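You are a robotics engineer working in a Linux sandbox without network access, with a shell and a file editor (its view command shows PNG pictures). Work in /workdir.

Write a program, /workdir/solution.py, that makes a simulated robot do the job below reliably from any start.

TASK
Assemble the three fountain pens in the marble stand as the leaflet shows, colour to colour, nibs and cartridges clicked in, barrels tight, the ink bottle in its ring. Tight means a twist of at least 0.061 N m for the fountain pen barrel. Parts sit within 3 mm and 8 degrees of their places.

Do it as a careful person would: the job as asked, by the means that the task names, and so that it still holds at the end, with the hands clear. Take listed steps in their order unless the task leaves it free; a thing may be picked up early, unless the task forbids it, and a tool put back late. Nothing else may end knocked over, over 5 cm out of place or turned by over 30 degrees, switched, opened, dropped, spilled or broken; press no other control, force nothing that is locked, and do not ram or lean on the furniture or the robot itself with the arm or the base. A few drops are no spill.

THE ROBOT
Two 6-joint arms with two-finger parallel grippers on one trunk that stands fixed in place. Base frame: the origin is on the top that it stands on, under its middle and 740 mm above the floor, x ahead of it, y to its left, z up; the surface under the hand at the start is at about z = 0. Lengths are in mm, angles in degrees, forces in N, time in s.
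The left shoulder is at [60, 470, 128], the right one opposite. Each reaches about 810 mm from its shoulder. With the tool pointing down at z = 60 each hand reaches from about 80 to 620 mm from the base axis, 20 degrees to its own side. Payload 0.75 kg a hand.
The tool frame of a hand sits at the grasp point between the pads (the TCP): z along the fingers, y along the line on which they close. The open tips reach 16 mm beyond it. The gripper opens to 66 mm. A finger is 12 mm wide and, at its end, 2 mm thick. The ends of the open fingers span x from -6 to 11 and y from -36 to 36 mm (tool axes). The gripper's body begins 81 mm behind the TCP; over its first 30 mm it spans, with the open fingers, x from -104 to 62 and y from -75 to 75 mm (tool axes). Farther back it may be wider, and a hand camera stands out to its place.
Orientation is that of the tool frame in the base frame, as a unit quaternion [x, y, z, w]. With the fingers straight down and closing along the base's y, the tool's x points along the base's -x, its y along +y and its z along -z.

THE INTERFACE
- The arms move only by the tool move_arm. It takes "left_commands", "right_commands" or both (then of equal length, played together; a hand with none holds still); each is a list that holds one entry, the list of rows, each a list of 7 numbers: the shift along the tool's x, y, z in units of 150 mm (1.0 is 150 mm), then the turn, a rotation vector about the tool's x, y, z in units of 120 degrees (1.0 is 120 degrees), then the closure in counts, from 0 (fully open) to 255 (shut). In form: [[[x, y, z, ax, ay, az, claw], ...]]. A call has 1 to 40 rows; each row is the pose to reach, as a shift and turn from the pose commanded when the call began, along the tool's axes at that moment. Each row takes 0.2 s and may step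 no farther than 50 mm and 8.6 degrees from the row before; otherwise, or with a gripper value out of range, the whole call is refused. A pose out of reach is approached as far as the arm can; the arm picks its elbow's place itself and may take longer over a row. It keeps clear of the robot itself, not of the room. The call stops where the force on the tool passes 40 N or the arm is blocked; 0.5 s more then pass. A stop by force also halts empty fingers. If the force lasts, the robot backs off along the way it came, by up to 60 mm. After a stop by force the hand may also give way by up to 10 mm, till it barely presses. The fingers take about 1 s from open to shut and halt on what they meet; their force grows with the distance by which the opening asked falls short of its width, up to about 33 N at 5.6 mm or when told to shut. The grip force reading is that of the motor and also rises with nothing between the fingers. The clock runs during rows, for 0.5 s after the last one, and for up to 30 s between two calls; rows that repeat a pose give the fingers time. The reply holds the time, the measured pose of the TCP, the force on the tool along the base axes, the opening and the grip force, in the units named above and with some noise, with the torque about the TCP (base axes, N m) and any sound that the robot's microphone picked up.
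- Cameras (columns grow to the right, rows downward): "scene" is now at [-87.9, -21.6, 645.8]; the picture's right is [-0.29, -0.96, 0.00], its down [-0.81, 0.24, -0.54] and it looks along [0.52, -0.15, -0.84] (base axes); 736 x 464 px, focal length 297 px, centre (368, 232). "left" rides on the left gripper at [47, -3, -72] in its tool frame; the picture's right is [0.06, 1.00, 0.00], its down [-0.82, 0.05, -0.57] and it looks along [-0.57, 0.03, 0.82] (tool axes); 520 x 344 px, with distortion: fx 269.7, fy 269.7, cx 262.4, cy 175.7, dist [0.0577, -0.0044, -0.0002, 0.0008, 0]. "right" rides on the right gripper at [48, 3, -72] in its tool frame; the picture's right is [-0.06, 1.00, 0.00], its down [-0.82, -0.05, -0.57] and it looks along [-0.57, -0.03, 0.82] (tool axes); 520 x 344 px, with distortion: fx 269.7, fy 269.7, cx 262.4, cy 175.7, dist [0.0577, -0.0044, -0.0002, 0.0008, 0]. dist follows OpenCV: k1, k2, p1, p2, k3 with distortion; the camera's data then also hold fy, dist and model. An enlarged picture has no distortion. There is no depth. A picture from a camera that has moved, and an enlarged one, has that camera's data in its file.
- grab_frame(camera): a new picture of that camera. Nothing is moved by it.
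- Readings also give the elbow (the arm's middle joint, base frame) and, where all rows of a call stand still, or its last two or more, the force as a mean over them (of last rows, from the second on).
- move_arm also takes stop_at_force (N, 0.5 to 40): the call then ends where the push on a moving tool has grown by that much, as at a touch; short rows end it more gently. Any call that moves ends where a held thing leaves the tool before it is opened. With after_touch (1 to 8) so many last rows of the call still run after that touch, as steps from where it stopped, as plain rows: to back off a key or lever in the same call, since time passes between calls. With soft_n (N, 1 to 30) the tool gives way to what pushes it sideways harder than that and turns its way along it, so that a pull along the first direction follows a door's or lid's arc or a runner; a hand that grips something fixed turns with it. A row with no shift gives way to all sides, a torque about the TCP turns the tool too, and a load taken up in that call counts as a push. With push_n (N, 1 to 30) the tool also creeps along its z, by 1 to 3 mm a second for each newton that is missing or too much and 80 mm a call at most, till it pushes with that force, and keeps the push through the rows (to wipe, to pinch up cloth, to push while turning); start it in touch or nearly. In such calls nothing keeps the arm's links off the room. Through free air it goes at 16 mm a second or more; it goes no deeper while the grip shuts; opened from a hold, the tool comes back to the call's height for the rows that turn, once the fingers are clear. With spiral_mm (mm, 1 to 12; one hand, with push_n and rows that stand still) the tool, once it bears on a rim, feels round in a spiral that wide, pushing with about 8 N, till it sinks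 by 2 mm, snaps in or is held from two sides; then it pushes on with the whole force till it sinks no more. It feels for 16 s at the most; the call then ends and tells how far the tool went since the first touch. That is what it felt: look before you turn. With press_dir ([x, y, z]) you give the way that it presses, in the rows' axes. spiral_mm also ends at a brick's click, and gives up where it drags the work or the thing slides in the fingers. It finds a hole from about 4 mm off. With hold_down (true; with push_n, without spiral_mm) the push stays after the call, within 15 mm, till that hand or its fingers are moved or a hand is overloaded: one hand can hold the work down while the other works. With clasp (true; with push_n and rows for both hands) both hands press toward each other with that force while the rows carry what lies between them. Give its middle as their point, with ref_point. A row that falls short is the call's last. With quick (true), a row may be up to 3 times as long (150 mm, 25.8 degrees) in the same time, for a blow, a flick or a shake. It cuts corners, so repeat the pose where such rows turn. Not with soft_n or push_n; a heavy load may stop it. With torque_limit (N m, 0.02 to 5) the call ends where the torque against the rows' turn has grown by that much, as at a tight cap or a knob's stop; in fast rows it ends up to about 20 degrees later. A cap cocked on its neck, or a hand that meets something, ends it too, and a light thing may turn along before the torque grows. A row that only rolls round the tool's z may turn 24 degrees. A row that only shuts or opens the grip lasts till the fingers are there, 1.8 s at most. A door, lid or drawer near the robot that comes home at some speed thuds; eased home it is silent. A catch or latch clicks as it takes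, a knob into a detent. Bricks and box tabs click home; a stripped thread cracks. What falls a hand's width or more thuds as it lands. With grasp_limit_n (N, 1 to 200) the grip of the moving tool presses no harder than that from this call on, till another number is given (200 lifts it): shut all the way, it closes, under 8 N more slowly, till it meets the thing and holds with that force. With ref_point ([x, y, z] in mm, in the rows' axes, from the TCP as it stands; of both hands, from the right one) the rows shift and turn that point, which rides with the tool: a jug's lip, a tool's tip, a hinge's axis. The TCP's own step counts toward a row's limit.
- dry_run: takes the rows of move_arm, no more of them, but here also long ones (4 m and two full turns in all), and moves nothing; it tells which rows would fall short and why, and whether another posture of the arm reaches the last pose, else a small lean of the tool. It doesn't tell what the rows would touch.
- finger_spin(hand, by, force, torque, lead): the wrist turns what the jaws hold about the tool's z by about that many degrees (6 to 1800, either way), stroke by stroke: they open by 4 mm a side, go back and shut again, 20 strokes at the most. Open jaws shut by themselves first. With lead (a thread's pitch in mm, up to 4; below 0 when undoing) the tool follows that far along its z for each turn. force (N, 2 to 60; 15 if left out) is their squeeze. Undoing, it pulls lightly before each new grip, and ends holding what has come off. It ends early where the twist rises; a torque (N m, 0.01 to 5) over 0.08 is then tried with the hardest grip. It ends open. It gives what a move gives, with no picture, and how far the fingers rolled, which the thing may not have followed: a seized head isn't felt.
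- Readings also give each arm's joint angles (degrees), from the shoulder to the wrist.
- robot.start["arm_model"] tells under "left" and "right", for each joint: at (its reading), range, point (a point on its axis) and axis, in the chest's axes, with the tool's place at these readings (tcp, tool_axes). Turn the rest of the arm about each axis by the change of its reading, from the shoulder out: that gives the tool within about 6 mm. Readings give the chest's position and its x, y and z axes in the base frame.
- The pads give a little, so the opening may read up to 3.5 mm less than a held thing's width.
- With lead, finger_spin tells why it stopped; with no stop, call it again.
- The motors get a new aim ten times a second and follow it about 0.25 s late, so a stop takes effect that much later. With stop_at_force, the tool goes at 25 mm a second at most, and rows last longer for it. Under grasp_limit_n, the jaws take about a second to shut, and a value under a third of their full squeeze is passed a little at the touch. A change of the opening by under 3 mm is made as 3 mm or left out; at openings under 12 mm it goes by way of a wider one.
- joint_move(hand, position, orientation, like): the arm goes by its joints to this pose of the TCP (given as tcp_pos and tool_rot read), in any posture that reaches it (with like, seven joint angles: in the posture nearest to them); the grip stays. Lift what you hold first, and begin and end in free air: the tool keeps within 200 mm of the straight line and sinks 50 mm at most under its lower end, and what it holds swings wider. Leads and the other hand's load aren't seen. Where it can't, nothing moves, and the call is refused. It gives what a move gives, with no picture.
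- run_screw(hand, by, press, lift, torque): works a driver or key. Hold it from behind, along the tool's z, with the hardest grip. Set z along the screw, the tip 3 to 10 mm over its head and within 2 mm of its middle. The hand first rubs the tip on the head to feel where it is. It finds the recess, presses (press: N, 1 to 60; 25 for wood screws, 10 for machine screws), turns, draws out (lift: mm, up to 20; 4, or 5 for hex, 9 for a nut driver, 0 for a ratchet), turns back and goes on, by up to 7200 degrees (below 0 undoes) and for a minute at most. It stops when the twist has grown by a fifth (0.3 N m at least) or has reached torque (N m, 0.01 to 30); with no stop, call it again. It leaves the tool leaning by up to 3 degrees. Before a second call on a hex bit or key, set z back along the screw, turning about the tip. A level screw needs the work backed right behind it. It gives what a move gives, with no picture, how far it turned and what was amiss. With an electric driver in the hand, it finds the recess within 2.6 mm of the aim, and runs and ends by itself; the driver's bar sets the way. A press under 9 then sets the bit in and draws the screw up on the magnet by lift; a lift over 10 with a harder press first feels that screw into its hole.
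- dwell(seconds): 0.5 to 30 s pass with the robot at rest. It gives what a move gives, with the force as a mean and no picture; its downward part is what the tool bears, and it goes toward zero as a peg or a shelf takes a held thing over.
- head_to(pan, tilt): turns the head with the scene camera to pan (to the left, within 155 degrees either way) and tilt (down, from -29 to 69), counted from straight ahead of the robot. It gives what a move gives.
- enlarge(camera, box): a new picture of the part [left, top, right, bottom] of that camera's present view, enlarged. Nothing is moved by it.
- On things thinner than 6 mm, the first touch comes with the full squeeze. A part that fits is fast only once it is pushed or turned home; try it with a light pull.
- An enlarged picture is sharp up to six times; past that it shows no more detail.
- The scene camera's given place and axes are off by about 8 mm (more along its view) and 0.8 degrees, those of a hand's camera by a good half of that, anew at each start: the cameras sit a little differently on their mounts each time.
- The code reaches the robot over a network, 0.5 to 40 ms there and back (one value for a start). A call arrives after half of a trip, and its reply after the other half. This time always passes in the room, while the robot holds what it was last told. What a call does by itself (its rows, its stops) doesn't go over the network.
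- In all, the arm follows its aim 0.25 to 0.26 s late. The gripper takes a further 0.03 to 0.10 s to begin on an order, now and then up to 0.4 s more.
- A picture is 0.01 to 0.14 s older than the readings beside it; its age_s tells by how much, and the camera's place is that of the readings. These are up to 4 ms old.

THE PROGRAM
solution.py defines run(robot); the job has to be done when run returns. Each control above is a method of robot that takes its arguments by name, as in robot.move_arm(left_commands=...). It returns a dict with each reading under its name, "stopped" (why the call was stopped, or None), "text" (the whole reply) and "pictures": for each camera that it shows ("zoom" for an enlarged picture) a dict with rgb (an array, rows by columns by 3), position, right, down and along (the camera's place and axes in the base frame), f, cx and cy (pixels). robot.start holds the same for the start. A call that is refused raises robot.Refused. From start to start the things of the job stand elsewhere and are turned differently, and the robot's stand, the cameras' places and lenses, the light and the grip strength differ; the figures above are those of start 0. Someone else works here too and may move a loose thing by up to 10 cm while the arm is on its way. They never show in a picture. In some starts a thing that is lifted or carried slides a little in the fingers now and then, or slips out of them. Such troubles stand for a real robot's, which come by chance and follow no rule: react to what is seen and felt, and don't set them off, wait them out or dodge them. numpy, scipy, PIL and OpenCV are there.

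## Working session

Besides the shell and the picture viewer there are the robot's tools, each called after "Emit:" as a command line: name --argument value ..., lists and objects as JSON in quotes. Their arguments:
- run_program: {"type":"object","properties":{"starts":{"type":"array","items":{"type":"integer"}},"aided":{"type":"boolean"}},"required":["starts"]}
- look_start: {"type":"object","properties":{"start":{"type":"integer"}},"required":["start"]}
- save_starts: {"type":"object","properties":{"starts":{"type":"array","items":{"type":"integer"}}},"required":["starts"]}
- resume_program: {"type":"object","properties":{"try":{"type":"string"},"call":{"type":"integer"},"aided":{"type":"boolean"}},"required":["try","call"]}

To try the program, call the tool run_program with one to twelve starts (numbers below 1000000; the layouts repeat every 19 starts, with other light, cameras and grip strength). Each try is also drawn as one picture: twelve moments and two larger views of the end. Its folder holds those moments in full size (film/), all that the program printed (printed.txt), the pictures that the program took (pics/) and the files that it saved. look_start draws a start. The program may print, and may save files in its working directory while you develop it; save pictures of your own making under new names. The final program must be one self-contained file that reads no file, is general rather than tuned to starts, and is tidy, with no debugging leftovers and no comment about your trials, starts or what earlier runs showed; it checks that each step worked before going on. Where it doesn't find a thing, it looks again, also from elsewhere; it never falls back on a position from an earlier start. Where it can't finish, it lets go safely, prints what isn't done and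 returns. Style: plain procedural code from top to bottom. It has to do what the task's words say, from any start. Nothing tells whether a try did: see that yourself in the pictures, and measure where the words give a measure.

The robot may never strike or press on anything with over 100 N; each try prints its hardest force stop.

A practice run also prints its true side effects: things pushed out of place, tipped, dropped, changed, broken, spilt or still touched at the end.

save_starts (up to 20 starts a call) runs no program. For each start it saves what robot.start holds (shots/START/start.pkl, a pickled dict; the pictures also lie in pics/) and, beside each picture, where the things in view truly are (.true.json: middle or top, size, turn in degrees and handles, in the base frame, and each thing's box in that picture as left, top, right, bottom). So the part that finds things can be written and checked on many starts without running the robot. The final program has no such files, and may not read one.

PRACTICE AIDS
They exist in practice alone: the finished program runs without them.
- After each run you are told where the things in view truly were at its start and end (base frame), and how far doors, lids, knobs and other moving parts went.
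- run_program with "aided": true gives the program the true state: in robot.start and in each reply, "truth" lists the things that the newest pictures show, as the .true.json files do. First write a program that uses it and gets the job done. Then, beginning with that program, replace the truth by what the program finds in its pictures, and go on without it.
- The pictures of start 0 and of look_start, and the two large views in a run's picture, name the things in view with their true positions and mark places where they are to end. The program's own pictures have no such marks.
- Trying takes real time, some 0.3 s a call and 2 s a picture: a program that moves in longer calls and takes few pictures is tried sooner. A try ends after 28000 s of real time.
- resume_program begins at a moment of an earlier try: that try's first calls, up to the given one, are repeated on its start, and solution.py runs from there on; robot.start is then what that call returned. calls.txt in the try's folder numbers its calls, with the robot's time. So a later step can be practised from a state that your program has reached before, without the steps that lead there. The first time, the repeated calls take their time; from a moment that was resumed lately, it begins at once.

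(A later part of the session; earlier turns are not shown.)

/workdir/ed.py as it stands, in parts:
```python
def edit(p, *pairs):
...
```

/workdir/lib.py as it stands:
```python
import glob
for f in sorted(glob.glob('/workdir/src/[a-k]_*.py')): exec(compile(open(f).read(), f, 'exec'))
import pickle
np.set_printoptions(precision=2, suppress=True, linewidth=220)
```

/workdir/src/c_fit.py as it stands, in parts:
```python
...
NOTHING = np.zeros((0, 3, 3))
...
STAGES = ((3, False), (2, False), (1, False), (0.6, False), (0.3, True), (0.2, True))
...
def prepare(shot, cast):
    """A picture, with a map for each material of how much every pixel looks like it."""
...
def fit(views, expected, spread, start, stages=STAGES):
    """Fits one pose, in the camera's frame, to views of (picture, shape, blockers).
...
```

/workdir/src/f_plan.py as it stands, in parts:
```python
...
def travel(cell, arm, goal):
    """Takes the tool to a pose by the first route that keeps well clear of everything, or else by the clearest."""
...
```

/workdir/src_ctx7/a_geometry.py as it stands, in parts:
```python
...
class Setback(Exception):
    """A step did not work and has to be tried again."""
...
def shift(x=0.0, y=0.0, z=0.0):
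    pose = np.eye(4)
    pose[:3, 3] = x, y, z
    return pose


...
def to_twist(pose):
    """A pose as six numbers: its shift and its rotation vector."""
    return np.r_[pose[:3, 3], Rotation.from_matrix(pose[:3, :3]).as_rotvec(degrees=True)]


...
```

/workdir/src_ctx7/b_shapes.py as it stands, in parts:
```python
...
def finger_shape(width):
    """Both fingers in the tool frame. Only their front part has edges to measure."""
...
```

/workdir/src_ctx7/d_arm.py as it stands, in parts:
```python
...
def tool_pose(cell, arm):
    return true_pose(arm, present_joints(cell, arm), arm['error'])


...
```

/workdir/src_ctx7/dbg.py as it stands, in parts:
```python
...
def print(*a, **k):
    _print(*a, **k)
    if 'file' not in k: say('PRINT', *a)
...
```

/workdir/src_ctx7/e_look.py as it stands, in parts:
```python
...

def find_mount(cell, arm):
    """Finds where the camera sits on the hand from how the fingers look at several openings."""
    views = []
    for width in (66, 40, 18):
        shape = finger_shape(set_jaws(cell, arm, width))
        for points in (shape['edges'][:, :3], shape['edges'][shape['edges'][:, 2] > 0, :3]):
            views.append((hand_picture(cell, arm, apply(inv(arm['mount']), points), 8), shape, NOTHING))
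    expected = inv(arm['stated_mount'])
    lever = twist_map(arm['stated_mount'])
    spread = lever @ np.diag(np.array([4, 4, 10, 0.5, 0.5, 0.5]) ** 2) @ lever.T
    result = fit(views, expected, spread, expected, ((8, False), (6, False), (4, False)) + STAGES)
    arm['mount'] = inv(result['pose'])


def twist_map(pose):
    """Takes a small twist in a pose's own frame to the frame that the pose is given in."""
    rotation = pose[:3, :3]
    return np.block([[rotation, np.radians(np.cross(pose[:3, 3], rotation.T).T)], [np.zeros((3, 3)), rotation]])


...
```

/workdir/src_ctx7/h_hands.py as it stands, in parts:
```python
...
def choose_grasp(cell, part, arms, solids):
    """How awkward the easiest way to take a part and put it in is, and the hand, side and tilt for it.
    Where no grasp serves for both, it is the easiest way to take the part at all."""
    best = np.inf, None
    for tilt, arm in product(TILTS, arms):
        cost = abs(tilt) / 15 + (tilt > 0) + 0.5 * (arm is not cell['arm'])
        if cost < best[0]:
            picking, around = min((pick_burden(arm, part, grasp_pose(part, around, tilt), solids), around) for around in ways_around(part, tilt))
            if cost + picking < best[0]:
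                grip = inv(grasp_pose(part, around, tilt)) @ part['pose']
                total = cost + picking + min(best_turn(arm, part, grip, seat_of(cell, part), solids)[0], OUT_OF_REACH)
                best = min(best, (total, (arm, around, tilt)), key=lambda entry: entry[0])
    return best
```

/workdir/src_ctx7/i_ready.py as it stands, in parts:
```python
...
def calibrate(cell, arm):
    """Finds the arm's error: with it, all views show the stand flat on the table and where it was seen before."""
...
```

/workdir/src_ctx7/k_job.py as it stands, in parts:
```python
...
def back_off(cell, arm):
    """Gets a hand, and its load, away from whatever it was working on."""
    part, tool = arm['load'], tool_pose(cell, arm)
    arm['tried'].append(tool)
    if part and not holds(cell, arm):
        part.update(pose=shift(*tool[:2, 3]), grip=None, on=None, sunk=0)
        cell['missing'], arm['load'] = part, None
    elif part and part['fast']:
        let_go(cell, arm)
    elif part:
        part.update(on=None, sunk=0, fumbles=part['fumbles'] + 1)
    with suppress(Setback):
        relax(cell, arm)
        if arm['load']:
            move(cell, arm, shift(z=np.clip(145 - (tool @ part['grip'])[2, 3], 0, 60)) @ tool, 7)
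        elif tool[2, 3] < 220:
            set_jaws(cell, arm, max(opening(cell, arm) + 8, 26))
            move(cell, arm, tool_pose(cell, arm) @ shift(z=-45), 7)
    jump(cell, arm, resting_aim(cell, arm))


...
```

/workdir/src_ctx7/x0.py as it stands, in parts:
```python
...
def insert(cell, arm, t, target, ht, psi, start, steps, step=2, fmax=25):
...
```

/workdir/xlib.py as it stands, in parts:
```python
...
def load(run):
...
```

View /workdir/tmp/m.png

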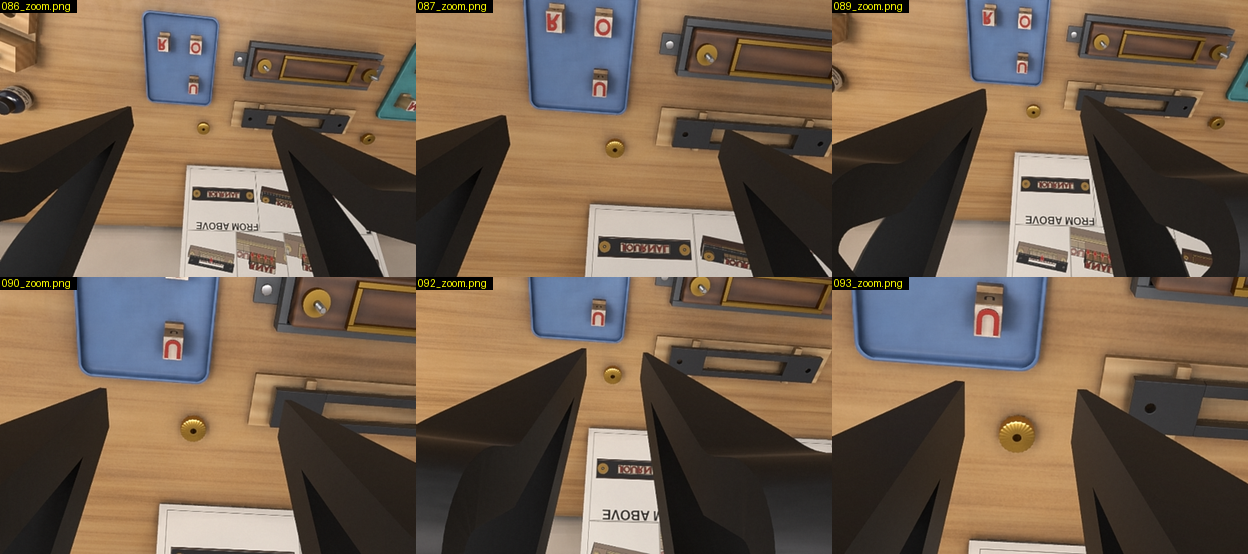

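```bash
cd /workdir; cat > f1.py <<'E'
from lib import *
import json,glob,sys,os
np.set_printoptions(precision=1,suppress=True,linewidth=200)
def mount_views(d):
    """yields (arm, views) for each find_mount of a debug run"""
    log=pickle.load(open(d+'/log.pkl','rb')); cell=pickle.load(open(d+'/cell_end.pkl','rb')); pics=sorted(glob.glob(d+'/pics/*_zoom.png'),key=lambda f:int(os.path.basename(f).split('_')[0]))
    en=[k for k,l in enumerate(log) if l['name']=='enlarge']; assert len(en)==len(pics),(len(en),len(pics)); file=dict(zip(en,pics))
    for arm in cell['arms']:
        ks=[k for k in en if log[k]['args']['camera']==arm['name']][:6]
        if len(ks)<6: continue
        views=[]
        for k in ks:
            j=json.load(open(file[k][:-4]+'.json')); j['rgb']=cv2.imread(file[k])[:,:,::-1].copy()
            w=[l['r'][arm['name']+'_width'] for l in log[:k] if l['name']=='move_arm'][-1]
            views.append((prepare(j,cell['cast'][arm['name']]),finger_shape(w),NOTHING))
        yield arm,views
if __name__=='__main__':
  for d in sys.argv[1:]:
    for arm,views in mount_views(d):
        expected=inv(arm['stated_mount']); lever=twist_map(arm['stated_mount']); spread=lever@np.diag(np.array([4,4,10,.5,.5,.5])**2)@lever.T; out=[]
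        for z in (0,-12,12):
            r=fit(views,expected,spread,shift(z=z)@expected,((8,False),(6,False),(4,False))+STAGES); out.append('%s m%.2f'%(to_twist(inv(arm['stated_mount'])@inv(r['pose']))[:3],r['match']))
        print(d[5:],arm['name'][0],*out,'e8 %.1f'%arm['error'][8])
E
time python3 f1.py runs/039_start87 runs/039_start8[56] runs/038_start7[2-7] runs/030_start3[47]
```

```text
039_start87 l [  4.3   0.3 -12.5] m0.35 [  4.2   0.7 -13.1] m0.33 [ 1.7 -5.7 -6. ] m0.97 e8 -11.9
039_start87 r [5.5 2.3 0.5] m0.99 [5.5 2.3 0.5] m0.99 [5.5 2.3 0.5] m0.99 e8 -1.9
039_start85 l [-1.5 -5.9 -1.5] m0.98 [ 0.1 -2.5 -5.4] m0.34 [-1.5 -5.9 -1.5] m0.98 e8 -2.7
039_start85 r [4.1 2.1 3.7] m0.98 [4.1 2.1 3.7] m0.98 [4.1 2.1 3.7] m0.98 e8 -0.6
039_start86 l [ 1.4  1.1 -6.2] m0.93 [ 1.4  1.1 -6.2] m0.93 [ 1.4  1.1 -6.2] m0.93 e8 -1.1
039_start86 r [-1.9 -1.2 -7. ] m0.97 [-1.9 -1.2 -7. ] m0.97 [-1.9 -1.2 -7. ] m0.97 e8 -3.6
038_start72 l [-0.7  1.8 -3.2] m0.97 [-0.7  1.8 -3.2] m0.97 [-0.7  1.8 -3.2] m0.97 e8 -0.8
038_start72 r [ 3.4 -3.4 -4.9] m0.98 [ 3.4 -3.4 -4.9] m0.98 [ 3.4 -3.4 -4.9] m0.98 e8 -0.1
038_start73 l [-3.9 -4.4 -9.6] m0.98 [ -3.   -1.9 -12.8] m0.37 [-3.9 -4.4 -9.6] m0.98 e8 -1.0
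038_start73 r [-2.5 -4.2  1. ] m0.98 [-2.5 -4.2  1. ] m0.98 [-2.5 -4.2  1. ] m0.98 e8 -1.1
038_start74 l [-2.1  1.7 -5.7] m0.98 [-2.1  1.7 -5.7] m0.98 [-2.1  1.7 -5.7] m0.98 e8 0.1
038_start74 r [ 1.8 -2.3  4.4] m0.99 [ 1.8 -2.3  4.4] m0.99 [ 1.8 -2.3  4.4] m0.99 e8 -0.6
038_start75 l [ 0.4  1.2 -1.8] m0.98 [ 0.4  1.2 -1.8] m0.98 [ 0.4  1.2 -1.8] m0.99 e8 -0.7
038_start75 r [ 2.7 -0.4 18.4] m0.98 [ 2.7 -0.4 18.4] m0.98 [ 2.7 -0.4 18.4] m0.98 e8 -1.0
038_start76 l [ 4.9 -1.5  6.9] m0.95 [ 4.9 -1.5  6.9] m0.95 [ 4.9 -1.5  6.9] m0.95 e8 -1.6
038_start76 r [ 4.2 -1.9 -9.8] m0.96 [ 4.2 -1.9 -9.8] m0.96 [ 4.2 -1.9 -9.8] m0.96 e8 -1.0
038_start77 l [-3.1 -2.7 -4.6] m0.98 [-3.1 -2.7 -4.6] m0.98 [-3.1 -2.7 -4.6] m0.98 e8 1.5
038_start77 r [ 3.4  0.8 -0.8] m0.99 [ 3.4  0.8 -0.8] m0.99 [ 3.5  0.8 -0.8] m0.99 e8 -1.5
030_start34 l [-0.1 -3.5  6.6] m0.97 [-0.1 -3.5  6.6] m0.98 [-0.1 -3.5  6.6] m0.98 e8 0.2
030_start34 r [4.5 1.3 4.1] m0.99 [4.5 1.3 4.1] m0.99 [4.5 1.3 4.1] m0.99 e8 0.3
030_start37 l [ -0.2  -4.4 -11.1] m0.98 [ -0.2  -4.4 -11.2] m0.59 [ -0.2  -4.4 -11.1] m0.98 e8 -0.1
030_start37 r [ 6.  -0.2 -0.9] m0.99 [ 6.  -0.2 -0.9] m0.99 [ 6.  -0.2 -0.9] m0.99 e8 -1.3
real	0m15.645s
user	0m15.120s
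sys	0m0.358s
```

```bash
cd /workdir; cat > tmp/e.py <<'E'
import sys; sys.path.insert(0,'/workdir')
from ed import edit
edit('src/e_look.py',
('''"""Finds where the camera sits on the hand from how the fingers look at several openings."""''','''"""Finds where the camera sits on the hand from how the fingers look at several openings. Tells whether that worked."""'''),
(("    result = fit(views, expected, spread, expected, ((8","\n\ndef twist_map"),"""    for offset in product((0,), (0, -7, 7), (0, 12, -12)):
        result = fit(views, expected, spread, shift(*offset) @ expected, ((8, False), (6, False), (4, False)) + STAGES)
        if result['match'] > 0.8:
            arm['mount'] = inv(result['pose'])
            return True
    return False
"""))
edit('src/e_look.py',("    for offset in product((0,), (0, -7, 7), (0, 12, -12)):","    for down, along in product((0, -6, 6), (0, 12, -12)):"),("shift(*offset) @ expected","shift(0, down, along) @ expected"))
edit('src/i_ready.py',
("""        find_mount(cell, arm)
        calibrate(cell, arm)
""","""        if not find_mount(cell, arm):
            travel(cell, arm, shift(y=-70 * arm['side']) @ tool_pose(cell, arm))
            if not find_mount(cell, arm):
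                raise Setback(f"the {arm['name']} camera does not show the fingers clearly")
        calibrate(cell, arm)
"""))
edit('src/k_job.py',("    arm['tried'].append(tool)\n","    arm['tried'] += [tool] * (arm is cell['arm'])\n"))
edit('src/h_hands.py',("0.5 * (arm is not cell['arm'])","0.5 * (arm is not cell['arm']) + 0.5 * min(len(arm['tried']), 6)"))
E
python3 tmp/e.py; cat > tmp/t.py <<'E'
import sys; sys.path.insert(0,'/workdir')
from f1 import *
rng=np.random.default_rng(0); n=0; bad=[]; low=1
for d in sorted(glob.glob('runs/03[0689]_start*')):
    for arm,views in mount_views(d):
        expected=inv(arm['stated_mount']); lever=twist_map(arm['stated_mount']); spread=lever@np.diag(np.array([4,4,10,.5,.5,.5])**2)@lever.T
        for k,(down,along) in enumerate(product((0,-6,6),(0,12,-12))):
            r=fit(views,expected,spread,shift(0,down,along)@expected,((8,False),(6,False),(4,False))+STAGES)
            if r['match']>.8: break
        n+=1; low=min(low,r['match'])
        if k or norm((inv(r['pose'])-arm['mount'])[:3,3])>.5: print(d,arm['name'],k,r['match'],(inv(r['pose'])-arm['mount'])[:3,3])
print(n,low)
E
python3 tmp/t.py
```

```text
runs/039_start87 left 1 0.9733859100479113 [ 1.  -2.7  8.8]
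70 0.9274417495895314
```

```bash
cd /workdir; for s in 81 82 83 85; do echo "-- $s"; awk '/DROP/{n++} n>=1' runs/039_start$s/trace.txt | grep -E "DROP|sightings|truth|cannot|plan_grasp" | cut -c1-200 | awk -v s=$s 'BEGIN{want=(s==81)?"blue nib":(s==82)?"blue nib":(s==83)?"red cartridge":"blue barrel"} $0~"DROP "want{p=1} p' | head -9; done; python3 - <<'E'
import glob,os,cv2,numpy as np
ims=[]
for s,pick in ((81,-1),(82,-1),(83,-1),(85,3)):
    f=sorted(glob.glob('runs/039_start%d/fit_*.jpg'%s)); 
    if s==85:
        import re
        l=[x for x in open('runs/039_start85/trace.txt')]; k=[i for i,x in enumerate(l) if 'cannot get' in x][0]; n=[re.search(r'#(\d+)',x)[1] for x in l[:k] if 'look #' in x][-1]; f=['runs/039_start85/fit_%03d.jpg'%int(n)]
    ims.append(cv2.imread(f[-1]))
cv2.imwrite('tmp/m.png',np.vstack([np.hstack(ims[:2]),np.hstack(ims[2:])]))
E
```

```text
-- 81
[498] DROP blue nib ('travel', 0.518233032647601) at [320.7 108.5 111.1]
[514]   sightings 171s 1.03 [369.1 -10.8  25.8] head 44 | 1.01 [367.3  -7.4  25.8] head 29 | 0.80 [377.8 -14.5   7.7] head 59 |
[514]   truth ([382.0, -18.0, 18.0], 114, -88.0)
[526]   sightings 77s 0.84 [370.4 -10.6  25.8] head 44 | 0.79 [379.6 -15.3   7.7] head 59 | 0.72 [360.9 -12.7  31.8] head 59 |
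[526]   truth ([382.0, -18.0, 18.0], 114, -88.0)
[532]   sightings 42s 0.86 [384.2 -17.5   7.7] head 75 | 0.70 [381.7 -18.3   7.7] head 59 | 0.68 [392.4   9.4   7.7] head -105 |
[532]   truth ([382.0, -18.0, 18.0], 114, -88.0)
[545]   sightings 51s 1.18 [376.4 -12.7  25.8] head 44 | 1.01 [377.7 -23.1   7.7] head 59 | 0.93 [392.4   2.7   7.7] head -120 |
[545]   truth ([382.0, -18.0, 18.0], 114, -88.0)
-- 82
[387] DROP blue nib ('travel', 0.6080133828796389) at [360.6  72.2 132.2]
[403]   sightings 2s 0.61 [ 275.7 -335.2   72. ] up | 0.58 [350.3  80.8  44. ] up | 0.41 [270.5 -10.7  72. ] up |
[403]   truth ([371.0, 74.0, 6.0], 82, 136.0)
[403]   sightings 199s 1.20 [374.1  80.4   7.7] head 29 | 1.15 [355.   76.6  31.8] head 29 | 0.85 [355.5  76.7  25.8] head 29 |
[403]   truth ([371.0, 74.0, 6.0], 82, 136.0)
[410] PRINT blue nib: the fingers cannot get at it
[425]   sightings 5s 0.61 [ 275.7 -335.2   72. ] up | 0.59 [350.3  80.8  44. ] up | 0.43 [270.1 -10.6  72. ] up |
[425]   truth ([371.0, 74.0, 6.0], 82, 136.0)
[425]   sightings 211s 1.22 [374.1  80.4   7.7] head 29 | 1.12 [355.   76.6  31.8] head 29 | 0.86 [370.9  83.9  25.8] head 14 |
-- 83
[605] DROP red cartridge ('travel', 0.4516076959932792) at [ 286.2 -106.2  133.7]
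[621]   sightings 0s 0.88 [257.2 496.5  37. ] up | 0.44 [231.3  71.7  37. ] up | 0.42 [ 316.7 -128.3   37. ] up |
[621]   truth ([336.0, -118.0, 4.0], 90, -8.0)
[621]   sightings 52s 1.72 [ 342.4 -128.2    3.6] head -105 | 1.41 [ 343.7 -121.6    3.6] head 75 | 0.99 [264.1 523.9   3.6] head -165 |
[621]   truth ([336.0, -118.0, 4.0], 90, -8.0)
[627] PRINT red cartridge: the fingers cannot get at it
[641]   sightings 1s 1.11 [257.2 496.5  37. ] up | 0.44 [231.3  71.7  37. ] up | 0.41 [ 316.7 -128.4   37. ] up |
[641]   truth ([336.0, -118.0, 4.0], 90, -8.0)
[641]   sightings 40s 1.70 [ 342.4 -128.2    3.6] head -105 | 1.41 [ 343.7 -121.6    3.6] head 75 | 1.02 [264.1 523.9   3.6] head -165 |
-- 85
[592] DROP blue barrel ('travel', 0.635080127669272) at [348.8 -57.2 163.3]
[606]   sightings 1s 0.84 [210.9 483.7  56.5] up | 0.80 [275.2 -14.8 130.5] up | 0.77 [205.1 474.9  56.5] up |
[606]   truth ([353.0, -83.0, 8.0], 90, -179.0)
[606]   sightings 114s 1.76 [351.5 -93.1   7.7] head -90 | 1.56 [334.4 -87.3  31.8] head -90 | 1.42 [351.5 -97.5   7.7] head 90 |
[606]   truth ([353.0, -83.0, 8.0], 90, -179.0)
[612] PRINT blue barrel: the fingers cannot get at it
[626]   sightings 3s 0.84 [211.1 484.   56.5] up | 0.81 [282.3 -15.8 130.5] up | 0.78 [205.2 475.3  56.5] up |
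[626]   truth ([353.0, -83.0, 8.0], 90, -179.0)
[626]   sightings 144s 1.75 [351.7 -93.1   7.7] head -90 | 1.58 [334.6 -88.5  31.8] head -90 | 1.49 [328.9 -86.2  39.7] head -90 |
```

View /workdir/tmp/m.png

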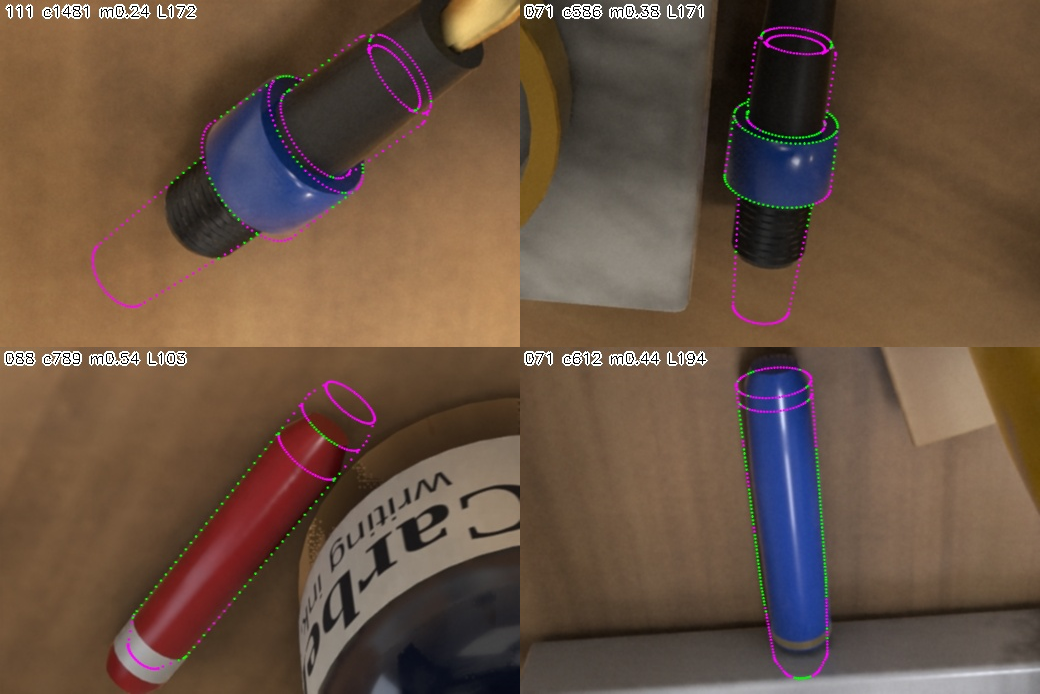

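```bash
cd /workdir; ls; wc -l src/*.py; cat conf.txt; cat resume.txt 2>/dev/null; cat build.sh
```

```text
__pycache__
ba.py
build.sh
c1.py
c2.py
conf.txt
d1.py
d2.py
ed.py
exp.py
f1.py
fr.py
h1.py
k1.py
k2.py
k3.py
lg.py
lib.py
m1.py
m2.py
m3.py
m4.py
m5.py
m6.py
m7.py
mont.py
mv.py
p1.py
p2.py
pics
resume.txt
runs
s1.py
s2.py
shapes0.py
shots
solution.py
src
src_ctx2
src_ctx3
src_ctx4
src_ctx5
src_ctx6
src_ctx7
st.py
start0
sv.py
t1.py
t2.py
t3.py
t4.py
t5.py
t6.py
t7.py
tmp
tr.sh
vis0.py
xlib.py
z1.py
    74 src/a_geometry.py
   170 src/b_shapes.py
   214 src/c_fit.py
   187 src/d_arm.py
   171 src/dbg.py
   127 src/e_look.py
   137 src/f_plan.py
   163 src/g_find.py
    67 src/h_hands.py
   172 src/i_ready.py
   255 src/j_work.py
    91 src/k_job.py
    62 src/x0.py
     8 src/x1.py
    13 src/x2.py
    16 src/x3.py
    44 src/x4.py
    21 src/x5.py
  1992 total
{'stop': True, 'drop': {'cap': 0.15, 'nib': 0.15, 'cartridge': 0.15, 'barrel': 0.2, 'bottle': 0.5}, 'move': {'cap': 0.15}, 'creep': 0.1, 'seed': 3}
runs/036_start62/cell_bottle.pkl
#!/bin/sh
cd /workdir/src; cat [a-k]_*.py "$@" > ../solution.py; python3 -m py_compile ../solution.py
```

```bash
cd /workdir; echo "{'stop': True}" > conf.txt; rm -f resume.txt; cat src/dbg.py | head -60; ./build.sh dbg.py; wc solution.py
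```

```text
# ---- development aids
import pickle, time, os, traceback
np.set_printoptions(precision=1, suppress=True, linewidth=220)
DBG = {'n': 0, 'log': [], 'm': 0, 'truth': None, 'cell': None, 'pics': [], 'last': None, 'out': open('trace.txt', 'w'), 't0': time.time()}
def say(*a): print('[%d]' % DBG['n'], *a, file=DBG['out'], flush=True)
_fit = fit
def fit(views, expected, spread, start, stages=STAGES):
    r = _fit(views, expected, spread, start, stages); r['view'] = views[-1]; return r
def draw(r, name):
    picture, shape, blockers = r['view']
    im = np.clip(picture['rgb'], 0, 255).astype(np.uint8).copy()
    m = in_picture(picture, outline(shape, r['pose'], blockers), r['pose'], False)
    if len(m['point']):
        m = find_edges(picture, m, 2, True); miss = misfit(picture, m, r['pose'])[0]
        for p, ok in zip(m['pixel'], (np.abs(miss) < 1) & (m['clear'] > .3)):
            cv2.circle(im, (int(p[0] * 8), int(p[1] * 8)), 5, (0, 255, 0) if ok else (255, 0, 255), -1, cv2.LINE_AA, 3)
    for c, w in (((255, 255, 255), 3), ((0, 0, 0), 1)): cv2.putText(im, '%s c%d m%.2f L%d' % (name, DBG['n'], r['match'], r['length']), (4, 16), 0, .5, c, w)
    cv2.imwrite('fit_%s.jpg' % name, im[:, :, ::-1])
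class Spy:
    def __init__(s, robot): s.r = robot; s.start = robot.start; s.Refused = robot.Refused; DBG['truth'] = robot.start.get('truth')
    def __getattr__(s, name):
        def call(**k):
            c = DBG['cell']; aims = {a['name']: a['aim'] for a in c['arms']}
            r = getattr(s.r, name)(**k); DBG['n'] += 1
            if 'truth' in r: DBG['truth'] = r['truth']
            DBG['log'].append(dict(name=name, args=k, aims=aims, r={a: b for a, b in r.items() if a not in ('pictures', 'truth')}))
            if r.get('stopped'): say('   STOP: %s' % r['stopped'][:90], r['left_tcp_pos'], r['right_tcp_pos'])
            for l in r['text'].split('\n'):
                if l.startswith('heard'): say('   ', l)
            return r
        return call
def true_of(thing, pose):
    T = DBG['truth']
    if not T: return ''
    T = T['things'] if isinstance(T, dict) else T
    c = [t for t in T if {'cap': 'pen cap'}.get(thing['kind'], thing['kind']) in t['name']]
    if not c: return ''
    mid = apply(pose, (0, 0, PARTS.get(thing['kind'], {'length': 48})['length'] / 2))
    t = min(c, key=lambda t: norm(np.array(t['centre']) - mid)); return 'est-true %s tilt %s' % (mid - t['centre'], t['tilt'])
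def save(tag):
    pickle.dump({k: v for k, v in DBG['cell'].items() if k not in ('robot', 'now')}, open('cell_%s.pkl' % tag, 'wb')); say('saved', tag)
_prepare = prepare
def prepare(shot, cast):
    DBG['pics'].append((shot, cast)); return _prepare(shot, cast)
_measure = measure
def measure(cell, arm, shape, expected, spread, blockers):
    DBG['pics'] = []; r = _measure(cell, arm, shape, expected, spread, blockers); DBG['m'] += 1; DBG['last'] = r
    if 'view' in r:
        draw(r, '%03d' % DBG['m']); t = DBG['thing']
        pickle.dump(dict(kind=t['kind'], colour=t['colour'], length=t['length'], sunk=t['sunk'], held=t is arm['load'], shots=DBG['pics'], expected=expected, spread=spread, blockers=blockers.astype(np.float32), result=r['pose'], match=r['match'], camera=tool_pose(cell, arm) @ arm['mount'], mount=arm['mount'], truth=DBG['truth']), open('m_%03d.pkl' % DBG['m'], 'wb'))
    return r
_look = look
def look(cell, arm, thing, doubt, *a, **k):
    DBG['thing'] = thing; p = thing['pose']; h = (0, 0, thing['length'])
    try: return _look(cell, arm, thing, doubt, *a, **k)
    finally: say('  look #%d %s m%.2f L%d moved %s lean %s yaw %.1f' % (DBG['m'], name_of(thing), DBG['last']['match'], DBG['last'].get('length', 0), apply(thing['pose'], h) - apply(p, h), np.degrees(thing['pose'][:2, 2]), to_twist(inv(p) @ thing['pose'])[5]), true_of(thing, thing['pose']))
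_look_at_load = look_at_load
def look_at_load(cell, arm, *a, **k):
 1828 12145 92493 solution.py
```

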